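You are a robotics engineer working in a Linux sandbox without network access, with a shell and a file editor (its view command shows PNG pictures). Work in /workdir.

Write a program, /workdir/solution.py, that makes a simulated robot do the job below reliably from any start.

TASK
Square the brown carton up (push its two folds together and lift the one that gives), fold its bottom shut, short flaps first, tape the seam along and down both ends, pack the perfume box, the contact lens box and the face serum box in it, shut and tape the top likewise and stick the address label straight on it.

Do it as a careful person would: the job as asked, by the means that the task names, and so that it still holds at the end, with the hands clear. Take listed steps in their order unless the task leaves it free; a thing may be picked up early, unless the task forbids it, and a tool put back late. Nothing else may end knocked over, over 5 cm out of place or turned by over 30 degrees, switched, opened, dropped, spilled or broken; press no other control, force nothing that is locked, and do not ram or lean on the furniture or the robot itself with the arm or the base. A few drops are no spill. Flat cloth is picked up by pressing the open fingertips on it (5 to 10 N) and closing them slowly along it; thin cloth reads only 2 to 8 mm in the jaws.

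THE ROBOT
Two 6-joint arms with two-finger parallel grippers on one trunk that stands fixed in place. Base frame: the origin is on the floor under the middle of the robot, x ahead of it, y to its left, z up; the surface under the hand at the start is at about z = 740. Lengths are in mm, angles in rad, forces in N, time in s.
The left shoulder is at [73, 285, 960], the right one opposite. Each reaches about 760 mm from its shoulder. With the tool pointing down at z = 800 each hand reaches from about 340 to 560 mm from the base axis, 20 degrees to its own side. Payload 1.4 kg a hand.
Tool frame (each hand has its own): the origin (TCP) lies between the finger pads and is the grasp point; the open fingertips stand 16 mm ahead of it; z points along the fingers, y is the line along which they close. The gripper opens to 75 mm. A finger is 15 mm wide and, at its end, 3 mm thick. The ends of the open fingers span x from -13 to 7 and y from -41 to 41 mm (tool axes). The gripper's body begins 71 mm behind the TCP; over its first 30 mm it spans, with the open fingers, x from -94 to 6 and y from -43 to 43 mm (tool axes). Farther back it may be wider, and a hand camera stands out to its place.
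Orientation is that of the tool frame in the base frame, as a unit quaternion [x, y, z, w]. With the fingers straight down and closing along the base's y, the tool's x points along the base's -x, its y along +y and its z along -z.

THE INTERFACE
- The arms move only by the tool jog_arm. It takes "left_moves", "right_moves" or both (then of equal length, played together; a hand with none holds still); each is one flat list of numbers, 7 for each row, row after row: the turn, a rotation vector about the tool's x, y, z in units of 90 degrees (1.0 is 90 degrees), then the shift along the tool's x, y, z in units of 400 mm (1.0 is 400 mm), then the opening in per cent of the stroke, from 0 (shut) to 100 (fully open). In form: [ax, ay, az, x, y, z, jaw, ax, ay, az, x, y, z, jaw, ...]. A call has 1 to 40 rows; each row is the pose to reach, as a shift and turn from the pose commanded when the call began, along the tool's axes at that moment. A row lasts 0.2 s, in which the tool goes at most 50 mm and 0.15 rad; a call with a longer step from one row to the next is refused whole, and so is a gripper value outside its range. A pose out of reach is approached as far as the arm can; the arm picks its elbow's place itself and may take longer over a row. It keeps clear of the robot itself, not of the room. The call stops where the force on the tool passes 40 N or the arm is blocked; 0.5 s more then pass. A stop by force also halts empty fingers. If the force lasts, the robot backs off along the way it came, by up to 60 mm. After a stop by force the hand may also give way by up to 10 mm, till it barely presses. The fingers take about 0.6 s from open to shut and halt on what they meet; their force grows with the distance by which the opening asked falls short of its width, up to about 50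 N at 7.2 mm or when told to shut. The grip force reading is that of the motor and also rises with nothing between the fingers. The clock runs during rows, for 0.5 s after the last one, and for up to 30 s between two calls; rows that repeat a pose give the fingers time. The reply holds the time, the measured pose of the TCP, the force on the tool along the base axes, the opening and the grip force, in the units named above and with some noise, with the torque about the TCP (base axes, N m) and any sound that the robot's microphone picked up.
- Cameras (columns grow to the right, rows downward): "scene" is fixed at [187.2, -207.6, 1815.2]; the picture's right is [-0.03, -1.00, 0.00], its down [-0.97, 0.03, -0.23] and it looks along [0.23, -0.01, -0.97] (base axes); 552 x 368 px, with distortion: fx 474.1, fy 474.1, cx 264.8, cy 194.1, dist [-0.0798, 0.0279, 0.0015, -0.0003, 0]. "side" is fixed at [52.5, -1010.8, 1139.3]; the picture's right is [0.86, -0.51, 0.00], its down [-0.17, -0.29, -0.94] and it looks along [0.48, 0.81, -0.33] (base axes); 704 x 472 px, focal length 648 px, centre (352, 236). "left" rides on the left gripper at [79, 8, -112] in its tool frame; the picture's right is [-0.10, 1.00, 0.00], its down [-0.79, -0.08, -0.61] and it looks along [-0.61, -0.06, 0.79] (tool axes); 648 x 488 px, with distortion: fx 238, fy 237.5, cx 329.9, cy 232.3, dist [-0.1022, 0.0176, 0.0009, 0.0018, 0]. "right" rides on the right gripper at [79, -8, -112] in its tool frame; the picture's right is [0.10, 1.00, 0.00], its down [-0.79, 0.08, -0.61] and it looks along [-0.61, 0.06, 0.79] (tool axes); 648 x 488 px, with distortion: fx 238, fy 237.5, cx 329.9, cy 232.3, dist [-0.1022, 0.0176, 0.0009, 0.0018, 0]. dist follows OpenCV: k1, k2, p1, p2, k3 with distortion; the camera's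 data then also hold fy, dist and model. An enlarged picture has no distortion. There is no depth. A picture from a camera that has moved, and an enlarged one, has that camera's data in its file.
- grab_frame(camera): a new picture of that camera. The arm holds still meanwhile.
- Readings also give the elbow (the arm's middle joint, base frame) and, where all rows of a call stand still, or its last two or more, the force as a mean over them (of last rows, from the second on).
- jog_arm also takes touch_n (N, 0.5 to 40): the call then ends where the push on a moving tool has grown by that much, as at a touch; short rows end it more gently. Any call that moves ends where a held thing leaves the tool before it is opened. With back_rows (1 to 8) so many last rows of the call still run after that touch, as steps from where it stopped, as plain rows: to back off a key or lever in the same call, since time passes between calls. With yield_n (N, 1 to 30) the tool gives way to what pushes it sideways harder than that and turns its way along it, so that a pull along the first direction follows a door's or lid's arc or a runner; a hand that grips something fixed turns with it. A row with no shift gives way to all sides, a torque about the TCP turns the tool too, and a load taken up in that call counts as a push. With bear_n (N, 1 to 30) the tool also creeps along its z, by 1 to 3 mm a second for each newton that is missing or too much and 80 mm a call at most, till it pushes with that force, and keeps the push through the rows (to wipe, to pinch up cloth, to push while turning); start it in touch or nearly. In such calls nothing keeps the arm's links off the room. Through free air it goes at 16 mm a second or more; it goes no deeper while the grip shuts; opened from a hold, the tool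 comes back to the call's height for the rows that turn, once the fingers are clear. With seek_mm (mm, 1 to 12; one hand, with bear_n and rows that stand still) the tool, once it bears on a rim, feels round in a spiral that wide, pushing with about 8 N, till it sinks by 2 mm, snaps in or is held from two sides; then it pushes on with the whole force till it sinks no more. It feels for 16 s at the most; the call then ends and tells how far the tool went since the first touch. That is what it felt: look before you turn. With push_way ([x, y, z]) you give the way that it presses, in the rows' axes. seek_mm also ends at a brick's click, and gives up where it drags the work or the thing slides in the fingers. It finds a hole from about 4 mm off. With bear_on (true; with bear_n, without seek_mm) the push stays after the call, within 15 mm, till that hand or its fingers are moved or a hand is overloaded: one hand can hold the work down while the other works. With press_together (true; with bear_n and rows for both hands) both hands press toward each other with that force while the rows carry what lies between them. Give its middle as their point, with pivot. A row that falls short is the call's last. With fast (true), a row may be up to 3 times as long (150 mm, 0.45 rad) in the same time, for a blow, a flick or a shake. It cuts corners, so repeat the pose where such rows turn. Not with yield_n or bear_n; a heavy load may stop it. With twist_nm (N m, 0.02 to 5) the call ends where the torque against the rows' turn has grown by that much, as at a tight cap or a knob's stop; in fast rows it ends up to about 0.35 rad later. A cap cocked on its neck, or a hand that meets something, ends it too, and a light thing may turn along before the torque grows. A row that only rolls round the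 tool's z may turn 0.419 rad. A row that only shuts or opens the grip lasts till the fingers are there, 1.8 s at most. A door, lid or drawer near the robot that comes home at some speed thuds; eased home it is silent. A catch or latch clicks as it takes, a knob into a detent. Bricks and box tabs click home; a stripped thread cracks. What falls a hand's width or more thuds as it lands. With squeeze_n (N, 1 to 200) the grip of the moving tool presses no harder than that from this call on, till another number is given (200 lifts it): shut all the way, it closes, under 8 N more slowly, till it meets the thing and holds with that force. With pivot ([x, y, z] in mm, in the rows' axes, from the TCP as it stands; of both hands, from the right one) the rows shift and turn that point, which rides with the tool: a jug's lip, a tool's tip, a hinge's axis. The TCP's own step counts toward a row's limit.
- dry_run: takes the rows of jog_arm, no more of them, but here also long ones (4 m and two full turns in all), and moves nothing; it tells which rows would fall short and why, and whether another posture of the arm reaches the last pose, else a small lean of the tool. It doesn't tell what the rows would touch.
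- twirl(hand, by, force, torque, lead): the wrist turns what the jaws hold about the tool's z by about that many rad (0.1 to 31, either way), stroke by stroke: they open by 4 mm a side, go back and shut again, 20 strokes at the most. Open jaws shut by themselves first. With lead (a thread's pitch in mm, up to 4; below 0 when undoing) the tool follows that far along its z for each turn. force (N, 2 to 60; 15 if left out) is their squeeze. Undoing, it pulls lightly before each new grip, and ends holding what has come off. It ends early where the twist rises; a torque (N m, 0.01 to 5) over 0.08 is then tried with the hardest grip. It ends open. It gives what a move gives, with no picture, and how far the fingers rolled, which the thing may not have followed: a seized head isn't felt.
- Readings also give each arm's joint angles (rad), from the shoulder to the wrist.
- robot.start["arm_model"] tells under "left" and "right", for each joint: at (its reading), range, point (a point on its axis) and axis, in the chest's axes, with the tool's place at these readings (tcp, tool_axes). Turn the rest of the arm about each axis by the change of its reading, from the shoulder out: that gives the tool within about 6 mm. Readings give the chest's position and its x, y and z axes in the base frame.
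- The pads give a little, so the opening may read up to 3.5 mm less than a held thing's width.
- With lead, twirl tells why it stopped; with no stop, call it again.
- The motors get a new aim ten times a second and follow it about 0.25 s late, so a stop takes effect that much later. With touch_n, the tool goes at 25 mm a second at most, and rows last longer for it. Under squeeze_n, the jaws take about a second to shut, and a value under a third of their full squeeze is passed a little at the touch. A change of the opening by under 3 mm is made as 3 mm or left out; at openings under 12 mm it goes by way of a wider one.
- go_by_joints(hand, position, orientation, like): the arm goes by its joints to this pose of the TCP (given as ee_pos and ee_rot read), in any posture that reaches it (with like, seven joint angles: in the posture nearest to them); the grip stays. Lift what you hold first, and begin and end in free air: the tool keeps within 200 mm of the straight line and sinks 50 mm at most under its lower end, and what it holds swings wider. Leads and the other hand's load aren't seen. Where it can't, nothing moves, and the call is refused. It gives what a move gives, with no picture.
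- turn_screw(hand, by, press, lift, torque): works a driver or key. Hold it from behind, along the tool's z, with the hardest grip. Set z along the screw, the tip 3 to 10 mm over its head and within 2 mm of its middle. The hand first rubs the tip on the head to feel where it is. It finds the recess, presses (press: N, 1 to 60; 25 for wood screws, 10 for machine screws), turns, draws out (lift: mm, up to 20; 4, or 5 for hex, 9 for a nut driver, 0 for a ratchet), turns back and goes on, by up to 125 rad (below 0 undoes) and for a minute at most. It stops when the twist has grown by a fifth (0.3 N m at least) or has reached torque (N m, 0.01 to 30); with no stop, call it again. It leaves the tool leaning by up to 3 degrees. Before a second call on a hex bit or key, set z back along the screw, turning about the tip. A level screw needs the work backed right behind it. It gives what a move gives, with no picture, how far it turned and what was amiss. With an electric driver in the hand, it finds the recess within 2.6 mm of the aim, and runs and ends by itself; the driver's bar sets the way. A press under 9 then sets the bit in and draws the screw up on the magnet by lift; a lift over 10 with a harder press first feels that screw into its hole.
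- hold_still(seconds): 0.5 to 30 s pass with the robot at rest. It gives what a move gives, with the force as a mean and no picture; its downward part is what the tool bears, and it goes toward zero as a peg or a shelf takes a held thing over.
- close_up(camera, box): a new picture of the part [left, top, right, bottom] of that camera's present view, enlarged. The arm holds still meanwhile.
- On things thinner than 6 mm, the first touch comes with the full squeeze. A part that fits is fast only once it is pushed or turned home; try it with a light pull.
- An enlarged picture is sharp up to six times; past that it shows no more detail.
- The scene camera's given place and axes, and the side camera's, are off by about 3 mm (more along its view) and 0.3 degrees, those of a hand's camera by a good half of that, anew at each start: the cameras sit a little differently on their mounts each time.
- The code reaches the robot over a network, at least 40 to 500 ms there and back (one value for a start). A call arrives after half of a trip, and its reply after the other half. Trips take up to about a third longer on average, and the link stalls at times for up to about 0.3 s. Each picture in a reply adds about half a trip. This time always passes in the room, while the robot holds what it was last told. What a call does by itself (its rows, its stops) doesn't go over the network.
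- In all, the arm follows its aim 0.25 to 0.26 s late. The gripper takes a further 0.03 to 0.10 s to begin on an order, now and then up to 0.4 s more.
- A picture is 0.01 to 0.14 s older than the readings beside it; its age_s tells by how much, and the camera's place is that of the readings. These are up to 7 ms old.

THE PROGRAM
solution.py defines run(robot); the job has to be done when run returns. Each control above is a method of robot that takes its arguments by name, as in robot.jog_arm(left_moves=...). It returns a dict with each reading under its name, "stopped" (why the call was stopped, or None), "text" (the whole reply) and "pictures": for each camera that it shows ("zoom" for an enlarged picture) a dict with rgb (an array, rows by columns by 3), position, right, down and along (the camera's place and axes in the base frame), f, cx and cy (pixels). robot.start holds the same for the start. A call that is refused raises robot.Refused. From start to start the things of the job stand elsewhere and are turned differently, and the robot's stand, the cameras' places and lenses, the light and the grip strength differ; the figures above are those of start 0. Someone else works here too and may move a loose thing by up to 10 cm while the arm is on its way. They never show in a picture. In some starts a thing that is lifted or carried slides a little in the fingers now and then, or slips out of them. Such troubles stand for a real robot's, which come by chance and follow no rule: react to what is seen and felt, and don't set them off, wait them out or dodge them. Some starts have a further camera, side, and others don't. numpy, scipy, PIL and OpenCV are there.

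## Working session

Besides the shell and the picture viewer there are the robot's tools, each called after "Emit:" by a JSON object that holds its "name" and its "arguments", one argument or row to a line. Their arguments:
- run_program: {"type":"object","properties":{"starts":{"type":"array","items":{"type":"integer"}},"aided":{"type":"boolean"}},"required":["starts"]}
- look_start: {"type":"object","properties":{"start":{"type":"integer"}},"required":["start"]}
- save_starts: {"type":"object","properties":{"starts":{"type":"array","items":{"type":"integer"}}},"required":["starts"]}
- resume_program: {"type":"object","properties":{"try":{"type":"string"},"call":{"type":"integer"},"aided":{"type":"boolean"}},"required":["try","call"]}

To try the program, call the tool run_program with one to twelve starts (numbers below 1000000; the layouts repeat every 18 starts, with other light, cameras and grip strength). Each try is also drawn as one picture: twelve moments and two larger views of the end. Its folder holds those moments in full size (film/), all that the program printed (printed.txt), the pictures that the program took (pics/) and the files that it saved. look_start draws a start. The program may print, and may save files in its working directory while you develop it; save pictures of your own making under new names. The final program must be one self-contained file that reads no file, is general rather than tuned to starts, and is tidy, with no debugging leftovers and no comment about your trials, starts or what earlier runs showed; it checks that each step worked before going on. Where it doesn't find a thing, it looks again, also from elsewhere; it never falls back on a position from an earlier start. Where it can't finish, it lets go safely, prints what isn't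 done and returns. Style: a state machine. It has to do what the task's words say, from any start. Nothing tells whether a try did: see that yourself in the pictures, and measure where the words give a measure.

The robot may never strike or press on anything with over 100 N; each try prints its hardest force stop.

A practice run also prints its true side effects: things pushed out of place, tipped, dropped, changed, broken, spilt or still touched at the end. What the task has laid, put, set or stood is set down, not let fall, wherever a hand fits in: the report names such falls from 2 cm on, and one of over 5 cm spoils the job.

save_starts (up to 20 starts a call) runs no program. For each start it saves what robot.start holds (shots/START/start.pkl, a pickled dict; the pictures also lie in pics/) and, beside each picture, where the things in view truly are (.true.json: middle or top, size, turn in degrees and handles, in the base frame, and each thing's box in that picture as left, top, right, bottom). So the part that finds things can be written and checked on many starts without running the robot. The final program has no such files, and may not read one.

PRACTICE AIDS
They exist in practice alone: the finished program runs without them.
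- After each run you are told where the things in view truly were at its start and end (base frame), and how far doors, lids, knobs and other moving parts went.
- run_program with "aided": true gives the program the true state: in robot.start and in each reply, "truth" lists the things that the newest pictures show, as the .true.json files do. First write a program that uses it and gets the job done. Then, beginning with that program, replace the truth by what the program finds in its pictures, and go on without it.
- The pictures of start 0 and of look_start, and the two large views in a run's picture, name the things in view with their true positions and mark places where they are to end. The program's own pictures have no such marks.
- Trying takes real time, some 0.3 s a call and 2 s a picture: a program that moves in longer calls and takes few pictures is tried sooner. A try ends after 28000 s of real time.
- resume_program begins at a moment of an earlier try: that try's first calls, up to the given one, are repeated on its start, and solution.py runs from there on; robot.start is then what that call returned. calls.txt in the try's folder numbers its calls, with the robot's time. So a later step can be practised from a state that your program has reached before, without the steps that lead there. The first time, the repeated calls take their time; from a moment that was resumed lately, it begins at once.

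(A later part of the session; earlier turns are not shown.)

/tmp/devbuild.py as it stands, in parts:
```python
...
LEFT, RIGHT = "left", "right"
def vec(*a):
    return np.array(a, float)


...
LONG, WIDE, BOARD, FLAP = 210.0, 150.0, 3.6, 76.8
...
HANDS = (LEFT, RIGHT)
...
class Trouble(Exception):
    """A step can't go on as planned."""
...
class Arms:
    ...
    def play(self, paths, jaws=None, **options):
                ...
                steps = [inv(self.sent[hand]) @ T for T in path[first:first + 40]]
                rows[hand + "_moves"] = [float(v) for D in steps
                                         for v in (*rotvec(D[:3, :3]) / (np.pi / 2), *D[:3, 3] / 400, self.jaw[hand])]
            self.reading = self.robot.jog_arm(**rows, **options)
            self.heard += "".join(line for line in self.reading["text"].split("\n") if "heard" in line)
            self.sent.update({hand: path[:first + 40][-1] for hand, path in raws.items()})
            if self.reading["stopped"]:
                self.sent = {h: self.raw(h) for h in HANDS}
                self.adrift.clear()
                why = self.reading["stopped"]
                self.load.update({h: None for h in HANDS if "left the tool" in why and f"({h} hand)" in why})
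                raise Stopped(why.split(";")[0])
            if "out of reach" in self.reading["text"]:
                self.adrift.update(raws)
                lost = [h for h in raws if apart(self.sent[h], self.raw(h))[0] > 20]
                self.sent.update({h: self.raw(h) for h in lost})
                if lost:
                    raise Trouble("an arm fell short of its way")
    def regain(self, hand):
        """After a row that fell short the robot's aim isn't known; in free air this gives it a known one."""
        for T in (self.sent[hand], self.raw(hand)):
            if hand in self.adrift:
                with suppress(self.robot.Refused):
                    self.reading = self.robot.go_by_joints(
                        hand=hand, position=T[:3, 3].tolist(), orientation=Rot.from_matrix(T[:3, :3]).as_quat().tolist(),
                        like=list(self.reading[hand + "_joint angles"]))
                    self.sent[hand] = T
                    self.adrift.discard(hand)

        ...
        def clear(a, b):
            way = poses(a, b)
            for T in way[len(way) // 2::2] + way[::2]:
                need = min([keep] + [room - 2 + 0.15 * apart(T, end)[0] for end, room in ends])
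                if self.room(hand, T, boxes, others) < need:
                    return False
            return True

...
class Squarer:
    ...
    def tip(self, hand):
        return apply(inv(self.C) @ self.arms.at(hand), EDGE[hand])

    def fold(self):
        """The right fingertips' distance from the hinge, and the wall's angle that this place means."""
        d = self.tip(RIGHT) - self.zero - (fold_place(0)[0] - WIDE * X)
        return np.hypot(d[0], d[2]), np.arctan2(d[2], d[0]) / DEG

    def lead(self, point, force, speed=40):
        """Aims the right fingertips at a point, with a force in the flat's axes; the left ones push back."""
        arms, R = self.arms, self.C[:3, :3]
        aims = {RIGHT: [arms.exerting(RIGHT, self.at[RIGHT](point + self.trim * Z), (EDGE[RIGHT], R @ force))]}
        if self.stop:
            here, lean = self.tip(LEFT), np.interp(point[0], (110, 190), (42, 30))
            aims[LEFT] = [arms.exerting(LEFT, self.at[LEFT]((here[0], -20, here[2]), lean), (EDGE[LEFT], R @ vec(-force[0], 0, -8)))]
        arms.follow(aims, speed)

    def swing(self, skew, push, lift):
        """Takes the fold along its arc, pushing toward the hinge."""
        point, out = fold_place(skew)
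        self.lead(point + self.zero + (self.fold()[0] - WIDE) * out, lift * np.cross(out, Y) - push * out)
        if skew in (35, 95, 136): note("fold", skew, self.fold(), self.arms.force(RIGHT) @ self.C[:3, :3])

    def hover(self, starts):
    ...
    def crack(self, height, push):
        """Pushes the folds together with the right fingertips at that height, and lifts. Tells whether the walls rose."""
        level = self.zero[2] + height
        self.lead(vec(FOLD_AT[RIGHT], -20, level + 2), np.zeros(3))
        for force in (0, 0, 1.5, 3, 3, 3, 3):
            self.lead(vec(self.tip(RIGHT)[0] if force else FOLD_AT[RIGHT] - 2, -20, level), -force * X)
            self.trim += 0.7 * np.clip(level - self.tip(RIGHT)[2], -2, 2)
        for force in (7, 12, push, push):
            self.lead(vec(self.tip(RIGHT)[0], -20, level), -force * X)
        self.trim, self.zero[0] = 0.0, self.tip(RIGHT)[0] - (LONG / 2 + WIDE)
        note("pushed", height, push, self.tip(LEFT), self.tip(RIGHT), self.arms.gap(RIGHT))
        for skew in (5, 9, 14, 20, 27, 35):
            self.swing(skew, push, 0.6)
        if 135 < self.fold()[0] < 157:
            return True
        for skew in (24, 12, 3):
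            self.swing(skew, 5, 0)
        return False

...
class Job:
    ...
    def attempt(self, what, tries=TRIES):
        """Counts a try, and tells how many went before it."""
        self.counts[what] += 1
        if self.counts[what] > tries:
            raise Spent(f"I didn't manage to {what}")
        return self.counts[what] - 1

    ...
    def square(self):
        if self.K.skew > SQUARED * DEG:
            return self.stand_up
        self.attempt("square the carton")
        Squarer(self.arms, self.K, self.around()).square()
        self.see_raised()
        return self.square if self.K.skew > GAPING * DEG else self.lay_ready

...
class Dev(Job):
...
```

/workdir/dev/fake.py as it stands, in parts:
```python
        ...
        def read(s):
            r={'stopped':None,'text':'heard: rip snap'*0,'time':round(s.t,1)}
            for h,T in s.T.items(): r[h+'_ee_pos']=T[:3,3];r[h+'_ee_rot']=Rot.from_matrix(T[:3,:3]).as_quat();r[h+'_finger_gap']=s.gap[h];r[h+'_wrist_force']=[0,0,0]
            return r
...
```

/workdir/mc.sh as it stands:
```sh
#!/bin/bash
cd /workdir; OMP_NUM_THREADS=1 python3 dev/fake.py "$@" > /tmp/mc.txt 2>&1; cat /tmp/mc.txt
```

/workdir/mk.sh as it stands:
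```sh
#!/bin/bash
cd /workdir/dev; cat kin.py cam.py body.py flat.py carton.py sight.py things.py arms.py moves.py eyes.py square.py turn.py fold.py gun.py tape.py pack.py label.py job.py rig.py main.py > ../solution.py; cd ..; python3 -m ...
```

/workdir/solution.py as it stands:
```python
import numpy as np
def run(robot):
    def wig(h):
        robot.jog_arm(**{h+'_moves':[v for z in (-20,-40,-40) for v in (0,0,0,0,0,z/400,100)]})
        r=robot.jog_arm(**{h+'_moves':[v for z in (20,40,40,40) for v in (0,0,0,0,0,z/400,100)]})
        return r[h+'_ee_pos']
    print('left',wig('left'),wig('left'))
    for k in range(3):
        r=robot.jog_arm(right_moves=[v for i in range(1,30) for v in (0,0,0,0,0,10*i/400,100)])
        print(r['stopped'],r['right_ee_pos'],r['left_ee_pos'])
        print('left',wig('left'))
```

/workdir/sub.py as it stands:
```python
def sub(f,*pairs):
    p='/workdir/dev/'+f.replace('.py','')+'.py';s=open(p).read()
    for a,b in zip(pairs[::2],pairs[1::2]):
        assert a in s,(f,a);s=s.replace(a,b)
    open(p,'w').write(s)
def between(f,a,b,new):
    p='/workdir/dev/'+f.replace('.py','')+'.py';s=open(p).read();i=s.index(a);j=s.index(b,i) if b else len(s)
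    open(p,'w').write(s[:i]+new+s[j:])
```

View /tmp/a.png

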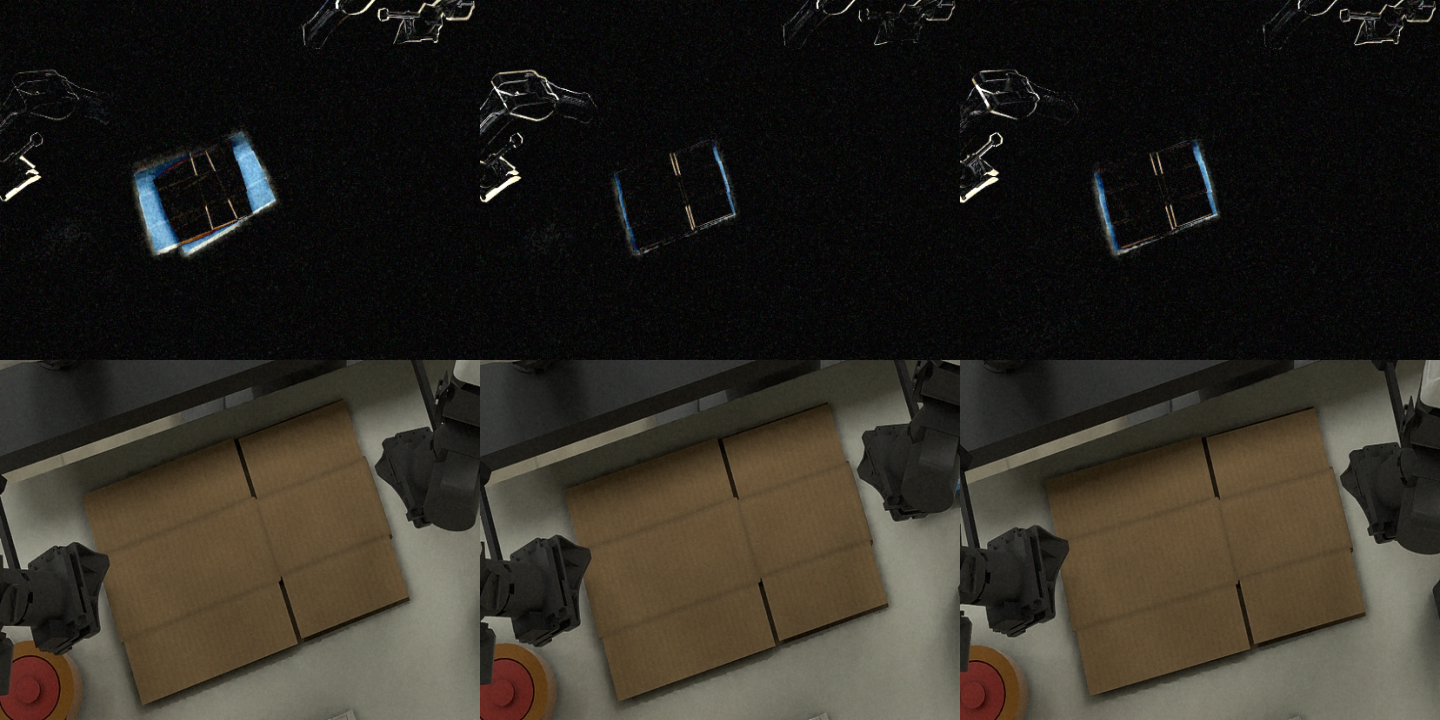

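```bash
cd /workdir; grep -n "touch_n\|except Stopped\|suppress(Stopped" dev/*.py | cut -c1-160; python3 - <<'E'
import glob,re,numpy as np
rows=[]
for f in glob.glob('runs/1[01]*/log.txt')+glob.glob('runs/09*/log.txt'):
    L=open(f).read().split('\n');t=None
    for i,l in enumerate(L):
        n=[float(x) for x in re.findall(r'-?\d+\.?\d*',l)]
        if l.startswith('  . touch ') and len(n)==6: t=n;k=0
        if l.startswith('  . pushed ') and len(n)==9 and t and 'fold 35' in L[i+1]:
            m=[float(x) for x in re.findall(r'-?\d+\.?\d*',L[i+1])];k+=1
            rows.append((k,n[0],t[5],t[2],n[5]-n[2],n[7],m[1],m[2],f[5:18]))
R=np.array([r[:8] for r in rows]);ok=(R[:,6]>135)&(R[:,6]<157)
print(len(R),ok.sum(),'span ok',np.percentile(R[ok,4],(0,2,50,100)),'radius ok',np.percentile(R[ok,6],(0,2,50,100)))
print('first tries',(R[:,0]==1).sum(),'ok',(ok&(R[:,0]==1)).sum())
for r,o in zip(rows,ok):
    if not o: print([round(x,1) for x in r[:8]],r[8])
E
```

```text
dev/label.py:77:    with suppress(Stopped):
dev/label.py:83:        with suppress(Stopped):
101 81 span ok [338.9  340.32 346.8  354.7 ] radius ok [150.7  150.76 151.9  153.5 ]
first tries 83 ok 71
[1, 9.3, 3.6, 0.4, 352.2, 10.4, 161.2, 27.9] 115_start9026
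[1, 9.3, 5.7, -2.4, 345.2, 11.8, 163.5, 30.6] 115_start9022
[2, 10.6, 5.7, -2.4, 343.1, 13.2, 164.2, 30.1] 115_start9022
[3, 8.2, 5.7, -2.4, 342.6, 10.5, 164.0, 29.9] 115_start9022
[1, 9.3, 3.0, -1.2, 353.0, 8.1, 162.1, 28.8] 102_start7007
[1, 9.3, -1.5, -0.7, 349.1, 4.1, 162.8, 29.3] 102_start7013
[2, 10.6, -1.5, -0.7, 347.1, 6.2, 162.2, 29.1] 102_start7013
[1, 9.3, 6.9, 2.5, 345.8, 13.1, 163.2, 29.2] 119_start9036
[2, 10.6, 6.9, 2.5, 344.1, 14.1, 162.5, 28.3] 119_start9036
[1, 9.3, 5.6, 1.1, 352.0, 11.9, 162.4, 29.1] 105_start8015
[2, 10.6, 5.6, 1.1, 121.1, 42.9, 85.9, 21.6] 105_start8015
[3, 8.2, 5.6, 1.1, 19.1, 27.5, 127.8, 27.4] 105_start8015
[1, 9.3, 5.9, 0.2, 343.0, 11.7, 162.6, 28.5] 105_start8027
[1, 9.3, 4.6, -0.2, 345.2, 11.6, 162.1, 28.8] 119_start9039
[1, 9.3, 2.5, -1.6, 344.6, 7.5, 164.2, 29.9] 095_start3021
[1, 9.3, 0.4, 1.8, 348.8, 7.5, 163.3, 29.5] 097_start4000
[1, 9.3, 3.9, 0.6, 347.4, 9.3, 163.5, 30.5] 095_start3010
[2, 10.6, 3.9, 0.6, 344.5, 11.5, 164.3, 29.7] 095_start3010
[1, 9.3, 5.5, -0.0, 349.5, 11.7, 160.7, 28.9] 095_start3015
[2, 10.6, 5.5, -0.0, 346.1, 12.3, 162.4, 28.4] 095_start3015
```

```bash
cd /workdir; cat > /tmp/e.py <<'E'
from sub import *
sub('arms','''                self.adrift.clear()
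''','''                self.adrift.update(HANDS)
''','''"""After a row that fell short the robot's aim isn't known; in free air this gives it a known one."""''',
'''"""After a stop, or a row that fell short, the robot's aim isn't known well; in free air this gives it a known one."""''')
sub('square','''    def lead(self, point, force, speed=40):''','''    def check(self, short):
        """Ends the try if the fingertips have come nearer by more than the board and the arms give."""
        if short > 35:
            self.arms.failures["fold"] += 1
            raise Trouble("the fingertips have slipped over a fold")

    def lead(self, point, force, speed=40):''',
'''lift * np.cross(out, Y) - push * out)
''','''lift * np.cross(out, Y) - push * out)
        self.check(WIDE - self.fold()[0])
''',
'''        level = self.zero[2] + height
''','''        level = self.zero[2] + height - 0.8 * min(self.arms.failures["fold"], 2)
''',
'''            self.lead(vec(self.tip(RIGHT)[0], -20, level), -force * X)
''','''            self.lead(vec(self.tip(RIGHT)[0], -20, level), -force * X)
            self.check(LONG + WIDE - self.tip(RIGHT)[0] + self.tip(LEFT)[0])
''')
sub('job','''self.attempt("square the carton")''','''self.attempt("square the carton", 8)''')
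E
PYTHONPATH=. python3 /tmp/e.py; grep -n "failures" dev/{arms,moves,job,pack,gun,square}.py | cut -c1-150; grep -h "caught\|fold 95\|fold 136" runs/*/log.txt | python3 -c "
import sys,re,collections,numpy as np
D=collections.defaultdict(list)
for l in sys.stdin:
    m=re.search(r'\. (caught|fold 95|fold 136) \[ *([-\d.]+)',l)
    if m: D[m[1]].append(float(m[2]))
for k,v in D.items(): print(k,len(v),np.sort(v)[:6],np.median(v))"; sed -n 68,100p dev/label.py; cat > dev/main.py <<'E'
def run(robot):
    Dev(robot).run()
E
./mk.sh; cp solution.py /tmp/devbuild.py
```

```text
dev/arms.py:64:        self.failures = Counter()
dev/moves.py:41:        merit = max(spare - 5 * max(arms.failures[hand, option] - 1, 0), min(spare, TIGHT + 2))
dev/moves.py:51:    """Counts the failures of a posture, till a step succeeds."""
dev/moves.py:52:    arms.failures[hand, at.args[0]] += 1
dev/moves.py:54:    arms.failures.clear()
dev/job.py:473:                failures = self.attempt(f"fold the {hand} short flap of the {END_NAMES[K.upper]}")
dev/job.py:475:                fold_shorts(arms, self.K, hand, boxes, failures)
dev/job.py:571:        failures = self.attempt(f"pack the {name}", 7)
dev/job.py:573:        if failures > 0 and len(self.inside) == 2 or failures > 1 and self.inside:
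dev/job.py:578:        if posture.spare < 2 or on_end(B) or arms.failures[LEFT, posture.at.args[0]] > 1:
dev/job.py:582:        put_in(arms, self.K, self.goods[name][1], LANES[len(self.inside)], self.around(name), failures > 3)
dev/job.py:599:        failures = self.attempt("peel the label off")
dev/job.py:614:        peel(arms, self.eyes, *self.pinch, L, self.everything("label"), (0, 3, -3)[failures % 3])
dev/square.py:131:            self.arms.failures["fold"] += 1
dev/square.py:178:        level = self.zero[2] + height - 0.8 * min(self.arms.failures["fold"], 2)
fold 136 132 [ 94.9  97.3 102.2 108.5 112.9 115.3] 147.5
fold 95 130 [140.3 141.3 141.4 142.7 143.1 143.2] 149.2
caught 3 [136.3 140.6 150.2] 140.6
    arms.grip(hand, 26, squeeze_n=200)
    L = sighted_label(arms, eyes, hand, at, lying, boxes)
    arms.travel(hand, at(L, 45), boxes, keep=12)
    for back in (28, 12):
        arms.move(hand, at(L, back), speed=40)
        seen = guess_label(eyes.look("scene"))
        if seen is not None and apart(seen, lying)[0] > 20:
            raise Trouble("the label isn't where it was")
    arms.settle({hand: at(L, 12)})
    with suppress(Stopped):
        arms.shift(hand, (11 + deeper) * L[:3, 0], speed=40)
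        arms.grip(hand, 12)
    # The fingers bend the label's end up as they shut, so the hand goes with it; higher still after each stop.
    for step in ((4, 0, 6), (0, 0, 5), (0, 0, 5), (0, 0, 5)):
        note("label pinch", arms.miss(hand, at(L)), arms.force(hand), arms.gap(hand))
        with suppress(Stopped):
            arms.shift(hand, L[:3, :3] @ step, speed=40)
            arms.grip(hand, 0)
            break
    note("label pinched", arms.miss(hand, at(L)), arms.force(hand), arms.gap(hand))
    arms.grip(hand, 0)
    if arms.gap(hand) > 1.5:
        arms.grip(hand, 26)
        arms.move(hand, at(L, 45), speed=40)
        raise Trouble("the fingers have caught the label's feeder")
    arms.move(hand, at(L, 0, 45), speed=30)
    arms.move(hand, at(L, 0, 120), speed=60)
    view = eyes.look(hand)
    keep(view, "held"); note("feeder bare", shows(view, view.grey < 0.42, face(L, -10, 44, -22, 22, 0)))
    if shows(view, view.grey < 0.42, face(L, -10, 44, -22, 22, 0))[0] < 0.5 and arms.gap(hand) < 0.15:
        raise Trouble("the label has stayed on its feeder")
```

```bash
cd /workdir; cat > /tmp/e.py <<'E'
from sub import *
sub('square','''        self.check(WIDE - self.fold()[0])
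''','''        if self.stop:
            self.check(WIDE - self.fold()[0])
''')
E
PYTHONPATH=. python3 /tmp/e.py; ./mk.sh; cp solution.py /tmp/devbuild.py; timeout 500 ./mc.sh 3 10 2>&1 | tail -8 | cut -c1-200
```

```text
(no output)
```

```bash
cd /workdir; tail -32 dev/fake.py | cut -c1-210
```

```text
        def see_label(s): t=T['address label'];s.L=pose(rot(Z,(t['yaw']+90)*DEG+1e-9),t['centre'])
        def see_good(s,n): s.park();t=T[n];s.goods.setdefault(n,(pose(rot(Z,t['yaw']*DEG),t['centre']),GOODS[n][1]/2))
    Sight.view=v
    def shove(B,balls,name):
        for _ in range(50):
            a_=rng.uniform(0,6.3);M=slid(B,(*(rng.uniform(40,100)*vec(np.cos(a_),np.sin(a_))),rng.uniform(-.3,.3)))
            if M[0,3]>edges[0]+50 and clearance(carried(inv(M),balls),J.everything(name))>3: log('!! someone',name,M[:2,3]);return M
        return B
    pk,gg,left=G['pick'],G['grasp_gun'],[1]
    def pick_(arms,eyes,hand,name,box,*a):
        if nz and left[0] and rng.random()<.12:
            left[0]=0;h=box[1];J.goods[name]=shove(box[0],np.array([(x*h[0],0,0,h[1]) for x in(-1,0,1)]),name),h;raise Trouble('gone')
        return pk(arms,eyes,hand,name,box,*a)
    def grasp_(arms,eyes,Gn,*a):
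        if nz and left[0] and rng.random()<.12:
            left[0]=0;J.G=shove(Gn,GUN_BALLS,'gun');raise Trouble('gone')
        return gg(arms,eyes,Gn,*a)
    G['pick'],G['grasp_gun']=pick_,grasp_;G['print']=lambda *a,**k:k and print(*a,**k)
    nd=G['need']
    def need_(p,what,least=TIGHT):
        if p.spare<0: log('!! need',what,round(p.spare))
        return nd(p,what,least)
    G['need']=need_
    F=Fake();J=F.job=Off(F);F.T={h:J.arms.sent[h].copy() for h in HANDS};F.gap={h:75 for h in HANDS};F.t=0
    try: J.run()
    except Exception: log('!!',traceback.format_exc()[-600:])
    L=open('log.txt').read().split('\n')
    if os.environ.get('V'): return '\n'.join(l for l in L if not l.startswith(('  . fold','  . roller','  . swing','  . long','  . short')))
    bad=[l[3:].split(" ['")[0] for l in L if l.startswith('!!') and ' gone ' not in l];short=[f'{b}'+(f' x{bad.count(b)}' if bad.count(b)>1 else '') for b in dict.fromkeys(bad)]
    return f'{case} L{i} {"FAIL " if J.undone() else ""}{F.t:.0f}s '+' | '.join(short)[:330] if J.undone() or any(not b.startswith('someone') for b in bad) else ''
with Pool(min(os.cpu_count(),9),maxtasksperchild=1) as p:
    for r in p.imap(one,[int(x) for x in sys.argv[1:]] or range(18)): r and print(r,flush=True)
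```

Emit:
{"name": "run_program", "arguments": {
  "starts": [9046,9054,9055,9056,9057,9058,9059,9060,9061,9062,9063,9064]
}}

```text
start 9046: the program ran to its end; ended at 1697 s after 994 calls; force stops 0; side effects: none; picture: runs/124_start9046/film.png
truly, at the start (base frame, mm): brown carton middle [389.0, -74.0, 742.0], turned -124.0 degrees; perfume box middle [240.0, 118.0, 758.0], turned 168.0 degrees; brown carton inside top [353.0, -49.0, 818.0], turned -124.0 degrees; contact lens box middle [336.0, 159.0, 753.0], turned -84.0 degrees; face serum box middle [448.0, 312.0, 757.0], turned 167.0 degrees; address label middle [482.0, 176.0, 815.0], turned -94.0 degrees; label feeder middle [515.0, 173.0, 777.0], turned -94.0 degrees; brown carton back bottom flap middle [231.0, -148.0, 751.0], turned to 0.0 degrees (shut 90.0, open 0.0); brown carton front bottom flap middle [316.0, -24.0, 742.0], turned to 0.0 degrees (shut 90.0, open 0.0); brown carton left bottom flap middle [336.0, -1.0, 748.0], turned to 0.0 degrees (shut 90.0, open 0.0); brown carton back wall middle [305.0, -198.0, 751.0], turned to 178.0 degrees (shut 90.0, open 0.0); brown carton left wall middle [407.0, -49.0, 748.0], turned to 2.0 degrees (shut 90.0, open 0.0); brown carton right wall middle [288.0, -223.0, 744.0], turned to 2.0 degrees (shut 90.0, open 0.0); brown carton back top flap middle [378.0, -248.0, 751.0], turned to 0.0 degrees (shut 90.0, open 0.0); brown carton left top flap middle [477.0, -97.0, 748.0], turned to 0.0 degrees (shut 90.0, open 0.0); brown carton front top flap middle [463.0, -124.0, 742.0], turned to 0.0 degrees (shut 90.0, open 0.0)
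truly, at the end (base frame, mm): brown carton middle [427.0, -92.0, 792.0], turned -52.0 degrees; perfume box middle [376.0, -142.0, 765.0], turned -50.0 degrees; brown carton inside top [366.0, -139.0, 748.0], turned -52.0 degrees; contact lens box middle [330.0, -178.0, 760.0], turned 128.0 degrees; face serum box middle [416.0, -111.0, 764.0], turned -52.0 degrees; address label middle [339.0, -166.0, 845.0], turned -142.0 degrees; red tape gun middle [369.0, -429.0, 769.0], turned -1.0 degrees
truly, parts that move: brown carton back bottom flap turns from 90 (shut) to 0 (open) degrees: 0 at the start, -19.9 to 90.3 on the way, 90 at the end; brown carton front bottom flap turns from 90 (shut) to 0 (open) degrees: 0 at the start, -26.1 to 90.3 on the way, 90 at the end; brown carton left bottom flap turns from 90 (shut) to 0 (open) degrees: 0 at the start, 0 to 136.7 on the way, 89.7 at the end; brown carton back wall turns from 90 (shut) to 0 (open) degrees: 178 at the start, 45 to 178 on the way, 91.2 at the end; brown carton left wall turns from 90 (shut) to 0 (open) degrees: 2 at the start, 2 to 135 on the way, 88.8 at the end; brown carton right wall turns from 90 (shut) to 0 (open) degrees: 2 at the start, 2 to 135 on the way, 88.8 at the end; brown carton back top flap turns from 90 (shut) to 0 (open) degrees: 0 at the start, -21.6 to 90.3 on the way, 90.2 at the end; brown carton left top flap turns from 90 (shut) to 0 (open) degrees: 0 at the start, -0.9 to 137.7 on the way, 89.9 at the end
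clear_table: stopped in row 6 (left hand): the held thing left the tool

start 9054: the program ran to its end; ended at 2358 s after 1092 calls; force stops 0; side effects: none; picture: runs/124_start9054/film.png
truly, at the start (base frame, mm): brown carton middle [452.0, -280.0, 742.0], turned -75.0 degrees; perfume box middle [316.0, 31.0, 758.0], turned -53.0 degrees; brown carton inside top [409.0, -292.0, 818.0], turned -75.0 degrees; contact lens box middle [225.0, -164.0, 753.0], turned 95.0 degrees; face serum box middle [253.0, 154.0, 757.0], turned -68.0 degrees; address label middle [507.0, -85.0, 815.0], turned -71.0 degrees; brown carton left bottom flap middle [362.0, -273.0, 748.0], turned to 0.0 degrees (shut 90.0, open 0.0); brown carton front bottom flap middle [366.0, -303.0, 742.0], turned to 0.1 degrees (shut 90.0, open 0.0); brown carton back bottom flap middle [405.0, -448.0, 751.0], turned to 0.0 degrees (shut 90.0, open 0.0); brown carton left wall middle [444.0, -251.0, 748.0], turned to 2.0 degrees (shut 90.0, open 0.0); brown carton right bottom flap middle [417.0, -476.0, 744.0], turned to -0.0 degrees (shut 90.0, open 0.0); label feeder middle [539.0, -74.0, 777.0], turned -71.0 degrees; brown carton back wall middle [491.0, -425.0, 751.0], turned to 178.0 degrees (shut 90.0, open 0.0); brown carton left top flap middle [526.0, -229.0, 748.0], turned to 0.0 degrees (shut 90.0, open 0.0); brown carton front top flap middle [538.0, -257.0, 742.0], turned to 0.0 degrees (shut 90.0, open 0.0); brown carton back top flap middle [577.0, -402.0, 751.0], turned to -0.1 degrees (shut 90.0, open 0.0)
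truly, at the end (base frame, mm): brown carton middle [422.0, 22.0, 792.0], turned -88.0 degrees; perfume box middle [351.0, 12.0, 765.0], turned 93.0 degrees; brown carton inside top [345.0, 20.0, 748.0], turned -88.0 degrees; contact lens box middle [294.0, 7.0, 760.0], turned 91.0 degrees; face serum box middle [400.0, 16.0, 764.0], turned 93.0 degrees; address label middle [306.0, 18.0, 845.0], turned 2.0 degrees; red tape gun middle [434.0, -619.0, 769.0], turned 10.0 degrees; folded pyjama top middle [370.0, 847.0, 771.0], turned -89.0 degrees; folded pyjama top middle [361.0, 850.0, 750.0], turned -91.0 degrees
truly, parts that move: brown carton left bottom flap turns from 90 (shut) to 0 (open) degrees: 0 at the start, 0 to 139.6 on the way, 89.7 at the end; brown carton front bottom flap turns from 90 (shut) to 0 (open) degrees: 0.1 at the start, -22.9 to 90.3 on the way, 90 at the end; brown carton back bottom flap turns from 90 (shut) to 0 (open) degrees: 0 at the start, -27.2 to 90.3 on the way, 90 at the end; brown carton left wall turns from 90 (shut) to 0 (open) degrees: 2 at the start, 2 to 135 on the way, 89 at the end; brown carton right bottom flap turns from 90 (shut) to 0 (open) degrees: -0 at the start, -0 to 144.7 on the way, 89.7 at the end; brown carton back wall turns from 90 (shut) to 0 (open) degrees: 178 at the start, 45 to 178 on the way, 91 at the end; brown carton left top flap turns from 90 (shut) to 0 (open) degrees: 0 at the start, -0.4 to 139 on the way, 89.9 at the end; brown carton front top flap turns from 90 (shut) to 0 (open) degrees: 0 at the start, -19.7 to 90.3 on the way, 90.2 at the end
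lay_ready: an arm fell short of its way

start 9055: the program ran to its end; ended at 1868 s after 1057 calls; force stops 0; side effects: none; picture: runs/124_start9055/film.png
truly, at the start (base frame, mm): brown carton middle [529.0, -151.0, 742.0], turned -72.0 degrees; perfume box middle [381.0, 36.0, 758.0], turned -178.0 degrees; brown carton inside top [486.0, -165.0, 818.0], turned -72.0 degrees; contact lens box middle [420.0, 220.0, 753.0], turned 142.0 degrees; face serum box middle [490.0, 38.0, 757.0], turned 33.0 degrees; address label middle [618.0, 68.0, 815.0], turned -68.0 degrees; brown carton left bottom flap middle [439.0, -149.0, 748.0], turned to 0.0 degrees (shut 90.0, open 0.0); brown carton front bottom flap middle [444.0, -179.0, 742.0], turned to 0.0 degrees (shut 90.0, open 0.0); brown carton left wall middle [520.0, -123.0, 748.0], turned to 2.0 degrees (shut 90.0, open 0.0); brown carton back bottom flap middle [490.0, -321.0, 751.0], turned to 0.0 degrees (shut 90.0, open 0.0); brown carton right bottom flap middle [503.0, -349.0, 744.0], turned to -0.0 degrees (shut 90.0, open 0.0); brown carton back wall middle [575.0, -294.0, 751.0], turned to 178.0 degrees (shut 90.0, open 0.0); brown carton left top flap middle [601.0, -97.0, 748.0], turned to 0.0 degrees (shut 90.0, open 0.0); brown carton right wall middle [584.0, -323.0, 744.0], turned to 2.0 degrees (shut 90.0, open 0.0); brown carton front top flap middle [613.0, -124.0, 742.0], turned to 0.0 degrees (shut 90.0, open 0.0); brown carton back top flap middle [659.0, -267.0, 751.0], turned to 0.0 degrees (shut 90.0, open 0.0)
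truly, at the end (base frame, mm): brown carton middle [481.0, -92.0, 792.0], turned -47.0 degrees; perfume box middle [429.0, -143.0, 765.0], turned -48.0 degrees; brown carton inside top [424.0, -144.0, 748.0], turned -47.0 degrees; contact lens box middle [391.0, -185.0, 760.0], turned -47.0 degrees; face serum box middle [471.0, -111.0, 764.0], turned -47.0 degrees; address label middle [405.0, -176.0, 845.0], turned -136.0 degrees; red tape gun middle [528.0, -545.0, 769.0], turned 10.0 degrees
truly, parts that move: brown carton left bottom flap turns from 90 (shut) to 0 (open) degrees: 0 at the start, 0 to 139.7 on the way, 89.7 at the end; brown carton front bottom flap turns from 90 (shut) to 0 (open) degrees: 0 at the start, -22.6 to 90.3 on the way, 90 at the end; brown carton left wall turns from 90 (shut) to 0 (open) degrees: 2 at the start, 2 to 135 on the way, 88.8 at the end; brown carton back bottom flap turns from 90 (shut) to 0 (open) degrees: 0 at the start, -27.2 to 90.3 on the way, 90 at the end; brown carton right bottom flap turns from 90 (shut) to 0 (open) degrees: -0 at the start, -0 to 146.1 on the way, 89.7 at the end; brown carton back wall turns from 90 (shut) to 0 (open) degrees: 178 at the start, 45 to 178 on the way, 91.2 at the end; brown carton left top flap turns from 90 (shut) to 0 (open) degrees: 0 at the start, -1.4 to 140.5 on the way, 89.9 at the end; brown carton right wall turns from 90 (shut) to 0 (open) degrees: 2 at the start, 2 to 135 on the way, 88.8 at the end
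pack: stopped in row 7 (left hand): the held thing left the tool
pack: the boxes in the carton leave no room

start 9056: the program ran to its end; ended at 1618 s after 934 calls; force stops 0; side effects: none; picture: runs/124_start9056/film.png
truly, at the start (base frame, mm): brown carton middle [487.0, -170.0, 742.0], turned -74.0 degrees; perfume box middle [297.0, -29.0, 758.0], turned -116.0 degrees; brown carton inside top [445.0, -182.0, 818.0], turned -74.0 degrees; contact lens box middle [491.0, 220.0, 753.0], turned -151.0 degrees; face serum box middle [327.0, 208.0, 757.0], turned 24.0 degrees; address label middle [548.0, 67.0, 815.0], turned -116.0 degrees; brown carton front bottom flap middle [402.0, -194.0, 742.0], turned to 0.0 degrees (shut 90.0, open 0.0); brown carton left bottom flap middle [397.0, -164.0, 748.0], turned to 0.0 degrees (shut 90.0, open 0.0); brown carton back bottom flap middle [444.0, -339.0, 751.0], turned to 0.0 degrees (shut 90.0, open 0.0); brown carton left wall middle [479.0, -141.0, 748.0], turned to 2.0 degrees (shut 90.0, open 0.0); brown carton right bottom flap middle [456.0, -366.0, 744.0], turned to -0.0 degrees (shut 90.0, open 0.0); brown carton back wall middle [529.0, -314.0, 751.0], turned to 178.0 degrees (shut 90.0, open 0.0); brown carton right wall middle [537.0, -343.0, 744.0], turned to 2.0 degrees (shut 90.0, open 0.0); brown carton left top flap middle [561.0, -117.0, 748.0], turned to 0.0 degrees (shut 90.0, open 0.0); brown carton front top flap middle [573.0, -145.0, 742.0], turned to 0.0 degrees (shut 90.0, open 0.0); brown carton back top flap middle [614.0, -289.0, 751.0], turned to 0.0 degrees (shut 90.0, open 0.0)
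truly, at the end (base frame, mm): brown carton middle [451.0, -85.0, 792.0], turned -48.0 degrees; perfume box middle [403.0, -136.0, 765.0], turned -48.0 degrees; brown carton inside top [393.0, -136.0, 748.0], turned -48.0 degrees; contact lens box middle [359.0, -176.0, 760.0], turned -48.0 degrees; face serum box middle [441.0, -103.0, 764.0], turned 132.0 degrees; address label middle [364.0, -159.0, 845.0], turned -138.0 degrees; red tape gun middle [468.0, -545.0, 769.0], turned -8.0 degrees
truly, parts that move: brown carton front bottom flap turns from 90 (shut) to 0 (open) degrees: 0 at the start, -23.6 to 90.3 on the way, 90 at the end; brown carton left bottom flap turns from 90 (shut) to 0 (open) degrees: 0 at the start, 0 to 140.9 on the way, 89.7 at the end; brown carton back bottom flap turns from 90 (shut) to 0 (open) degrees: 0 at the start, -27.6 to 90.3 on the way, 90 at the end; brown carton left wall turns from 90 (shut) to 0 (open) degrees: 2 at the start, 2 to 135 on the way, 88.9 at the end; brown carton right bottom flap turns from 90 (shut) to 0 (open) degrees: -0 at the start, -0 to 146.2 on the way, 89.7 at the end; brown carton back wall turns from 90 (shut) to 0 (open) degrees: 178 at the start, 45 to 178 on the way, 91.1 at the end; brown carton right wall turns from 90 (shut) to 0 (open) degrees: 2 at the start, 2 to 135 on the way, 88.9 at the end; brown carton left top flap turns from 90 (shut) to 0 (open) degrees: 0 at the start, -1 to 141.2 on the way, 89.9 at the end

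start 9057: the program ran to its end; ended at 1541 s after 901 calls; force stops 0; side effects: none; picture: runs/124_start9057/film.png
truly, at the start (base frame, mm): brown carton middle [489.0, -87.0, 742.0], turned -63.0 degrees; perfume box middle [468.0, 170.0, 758.0], turned 47.0 degrees; brown carton inside top [449.0, -108.0, 818.0], turned -63.0 degrees; contact lens box middle [400.0, 319.0, 753.0], turned -66.0 degrees; face serum box middle [590.0, 282.0, 757.0], turned 6.0 degrees; address label middle [602.0, 121.0, 815.0], turned -67.0 degrees; brown carton left bottom flap middle [400.0, -100.0, 748.0], turned to 0.0 degrees (shut 90.0, open 0.0); brown carton front bottom flap middle [410.0, -128.0, 742.0], turned to 0.0 degrees (shut 90.0, open 0.0); brown carton left wall middle [475.0, -61.0, 748.0], turned to 2.0 degrees (shut 90.0, open 0.0); brown carton back bottom flap middle [479.0, -261.0, 751.0], turned to 0.0 degrees (shut 90.0, open 0.0); brown carton right bottom flap middle [496.0, -286.0, 744.0], turned to -0.0 degrees (shut 90.0, open 0.0); brown carton back wall middle [558.0, -220.0, 751.0], turned to 178.0 degrees (shut 90.0, open 0.0); brown carton left top flap middle [550.0, -22.0, 748.0], turned to 0.0 degrees (shut 90.0, open 0.0); brown carton front top flap middle [568.0, -47.0, 742.0], turned to 0.0 degrees (shut 90.0, open 0.0); brown carton right wall middle [572.0, -247.0, 744.0], turned to 2.0 degrees (shut 90.0, open 0.0); brown carton back top flap middle [637.0, -180.0, 751.0], turned to 0.0 degrees (shut 90.0, open 0.0)
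truly, at the end (base frame, mm): brown carton middle [484.0, -83.0, 792.0], turned -48.0 degrees; perfume box middle [438.0, -140.0, 765.0], turned -47.0 degrees; brown carton inside top [428.0, -135.0, 748.0], turned -48.0 degrees; contact lens box middle [396.0, -178.0, 760.0], turned 133.0 degrees; face serum box middle [474.0, -101.0, 764.0], turned -47.0 degrees; address label middle [400.0, -170.0, 845.0], turned -138.0 degrees
truly, parts that move: brown carton left bottom flap turns from 90 (shut) to 0 (open) degrees: 0 at the start, 0 to 137.8 on the way, 89.7 at the end; brown carton front bottom flap turns from 90 (shut) to 0 (open) degrees: 0 at the start, -24.2 to 90.3 on the way, 90 at the end; brown carton left wall turns from 90 (shut) to 0 (open) degrees: 2 at the start, 2 to 135 on the way, 89 at the end; brown carton back bottom flap turns from 90 (shut) to 0 (open) degrees: 0 at the start, -25.4 to 90.3 on the way, 90 at the end; brown carton right bottom flap turns from 90 (shut) to 0 (open) degrees: -0 at the start, -0 to 143.8 on the way, 89.7 at the end; brown carton back wall turns from 90 (shut) to 0 (open) degrees: 178 at the start, 45 to 178 on the way, 91 at the end; brown carton left top flap turns from 90 (shut) to 0 (open) degrees: 0 at the start, -1.2 to 139.1 on the way, 89.9 at the end; brown carton front top flap turns from 90 (shut) to 0 (open) degrees: 0 at the start, -24.1 to 90.3 on the way, 90.2 at the end

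start 9058: the program ran to its end; ended at 1734 s after 929 calls; force stops 0; side effects: none; picture: runs/124_start9058/film.png
truly, at the start (base frame, mm): brown carton middle [400.0, -65.0, 742.0], turned -90.0 degrees; perfume box middle [291.0, 92.0, 758.0], turned -92.0 degrees; brown carton inside top [355.0, -65.0, 818.0], turned -90.0 degrees; contact lens box middle [376.0, 371.0, 753.0], turned 158.0 degrees; face serum box middle [350.0, 230.0, 757.0], turned 111.0 degrees; address label middle [498.0, 150.0, 815.0], turned -90.0 degrees; brown carton left bottom flap middle [315.0, -35.0, 748.0], turned to 0.0 degrees (shut 90.0, open 0.0); brown carton front bottom flap middle [311.0, -65.0, 742.0], turned to 0.0 degrees (shut 90.0, open 0.0); brown carton left wall middle [400.0, -35.0, 748.0], turned to 2.0 degrees (shut 90.0, open 0.0); label feeder middle [531.0, 150.0, 777.0], turned -90.0 degrees; brown carton back bottom flap middle [311.0, -215.0, 751.0], turned to 0.0 degrees (shut 90.0, open 0.0); brown carton right bottom flap middle [315.0, -245.0, 744.0], turned to -0.0 degrees (shut 90.0, open 0.0); brown carton back wall middle [400.0, -215.0, 751.0], turned to 178.0 degrees (shut 90.0, open 0.0); brown carton left top flap middle [485.0, -35.0, 748.0], turned to 0.0 degrees (shut 90.0, open 0.0); brown carton front top flap middle [489.0, -65.0, 742.0], turned to 0.0 degrees (shut 90.0, open 0.0); brown carton right wall middle [400.0, -245.0, 744.0], turned to 2.0 degrees (shut 90.0, open 0.0)
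truly, at the end (base frame, mm): brown carton middle [421.0, -92.0, 792.0], turned -52.0 degrees; perfume box middle [366.0, -139.0, 765.0], turned 129.0 degrees; brown carton inside top [360.0, -140.0, 748.0], turned -52.0 degrees; contact lens box middle [321.0, -171.0, 760.0], turned -55.0 degrees; face serum box middle [409.0, -110.0, 764.0], turned -51.0 degrees; address label middle [330.0, -163.0, 846.0], turned -142.0 degrees; red tape gun middle [423.0, -480.0, 769.0], turned 10.0 degrees
truly, parts that move: brown carton left bottom flap turns from 90 (shut) to 0 (open) degrees: 0 at the start, 0 to 138.2 on the way, 89.7 at the end; brown carton front bottom flap turns from 90 (shut) to 0 (open) degrees: 0 at the start, -24.6 to 90.3 on the way, 90 at the end; brown carton left wall turns from 90 (shut) to 0 (open) degrees: 2 at the start, 2 to 135 on the way, 89.5 at the end; brown carton back bottom flap turns from 90 (shut) to 0 (open) degrees: 0 at the start, -26.9 to 90.3 on the way, 90 at the end; brown carton right bottom flap turns from 90 (shut) to 0 (open) degrees: -0 at the start, -0 to 145.9 on the way, 89.7 at the end; brown carton back wall turns from 90 (shut) to 0 (open) degrees: 178 at the start, 45 to 178 on the way, 90.5 at the end; brown carton left top flap turns from 90 (shut) to 0 (open) degrees: 0 at the start, -0.7 to 138.9 on the way, 89.9 at the end; brown carton front top flap turns from 90 (shut) to 0 (open) degrees: 0 at the start, -25.8 to 90.3 on the way, 90.2 at the end

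start 9059: the program ran to its end; ended at 1865 s after 1028 calls; force stops 0; side effects: none; picture: runs/124_start9059/film.png
truly, at the start (base frame, mm): perfume box middle [390.0, 8.0, 758.0], turned -28.0 degrees; brown carton inside top [440.0, -177.0, 818.0], turned -110.0 degrees; contact lens box middle [523.0, 156.0, 753.0], turned 92.0 degrees; face serum box middle [328.0, 189.0, 757.0], turned -17.0 degrees; address label middle [508.0, 10.0, 815.0], turned -90.0 degrees; brown carton front bottom flap middle [398.0, -162.0, 742.0], turned to 0.0 degrees (shut 90.0, open 0.0); brown carton left bottom flap middle [412.0, -135.0, 748.0], turned to 0.0 degrees (shut 90.0, open 0.0); label feeder middle [541.0, 10.0, 777.0], turned -90.0 degrees; brown carton back bottom flap middle [347.0, -303.0, 751.0], turned to 0.0 degrees (shut 90.0, open 0.0); brown carton right bottom flap middle [340.0, -333.0, 744.0], turned to -0.0 degrees (shut 90.0, open 0.0); brown carton left wall middle [492.0, -164.0, 748.0], turned to 2.0 degrees (shut 90.0, open 0.0); brown carton back wall middle [430.0, -333.0, 751.0], turned to 178.0 degrees (shut 90.0, open 0.0); brown carton right wall middle [420.0, -362.0, 744.0], turned to 2.0 degrees (shut 90.0, open 0.0); brown carton left top flap middle [572.0, -193.0, 748.0], turned to 0.0 degrees (shut 90.0, open 0.0); brown carton front top flap middle [565.0, -223.0, 742.0], turned to 0.0 degrees (shut 90.0, open 0.0); brown carton back top flap middle [514.0, -364.0, 751.0], turned to 0.0 degrees (shut 90.0, open 0.0)
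truly, at the end (base frame, mm): brown carton middle [441.0, -223.0, 792.0], turned -64.0 degrees; perfume box middle [380.0, -260.0, 765.0], turned 117.0 degrees; brown carton inside top [372.0, -257.0, 748.0], turned -64.0 degrees; contact lens box middle [326.0, -285.0, 760.0], turned 116.0 degrees; face serum box middle [426.0, -237.0, 764.0], turned 116.0 degrees; address label middle [338.0, -273.0, 845.0], turned -153.0 degrees; brown carton back wall middle [303.0, -292.0, 792.0], turned to 90.4 degrees (shut 90.0, open 0.0); brown carton back top flap middle [337.0, -275.0, 843.0], turned to 90.2 degrees (shut 90.0, open 0.0); brown carton right top flap middle [402.0, -319.0, 839.0], turned to 89.9 degrees (shut 90.0, open 0.0); brown carton right wall middle [419.0, -354.0, 792.0], turned to 89.6 degrees (shut 90.0, open 0.0); brown carton right bottom flap middle [402.0, -319.0, 745.0], turned to 89.7 degrees (shut 90.0, open 0.0); brown carton back bottom flap middle [337.0, -275.0, 742.0], turned to 90.0 degrees (shut 90.0, open 0.0); red tape gun middle [534.0, -569.0, 769.0], turned 34.0 degrees
truly, parts that move: brown carton front bottom flap turns from 90 (shut) to 0 (open) degrees: 0 at the start, -23.6 to 90.3 on the way, 90 at the end; brown carton left bottom flap turns from 90 (shut) to 0 (open) degrees: 0 at the start, 0 to 137 on the way, 89.7 at the end; brown carton back bottom flap turns from 90 (shut) to 0 (open) degrees: 0 at the start, -28 to 90.3 on the way, 90 at the end; brown carton right bottom flap turns from 90 (shut) to 0 (open) degrees: -0 at the start, -0 to 147.2 on the way, 89.7 at the end; brown carton left wall turns from 90 (shut) to 0 (open) degrees: 2 at the start, 2 to 135 on the way, 89.6 at the end; brown carton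 back wall turns from 90 (shut) to 0 (open) degrees: 178 at the start, 45 to 178 on the way, 90.4 at the end; brown carton right wall turns from 90 (shut) to 0 (open) degrees: 2 at the start, 2 to 135 on the way, 89.6 at the end; brown carton left top flap turns from 90 (shut) to 0 (open) degrees: 0 at the start, -1.5 to 140.1 on the way, 89.9 at the end
pack: the boxes in the carton leave no room
pack: an arm fell short of its way

start 9060: the program ran to its end; ended at 1620 s after 913 calls; force stops 0; side effects: none; picture: runs/124_start9060/film.png
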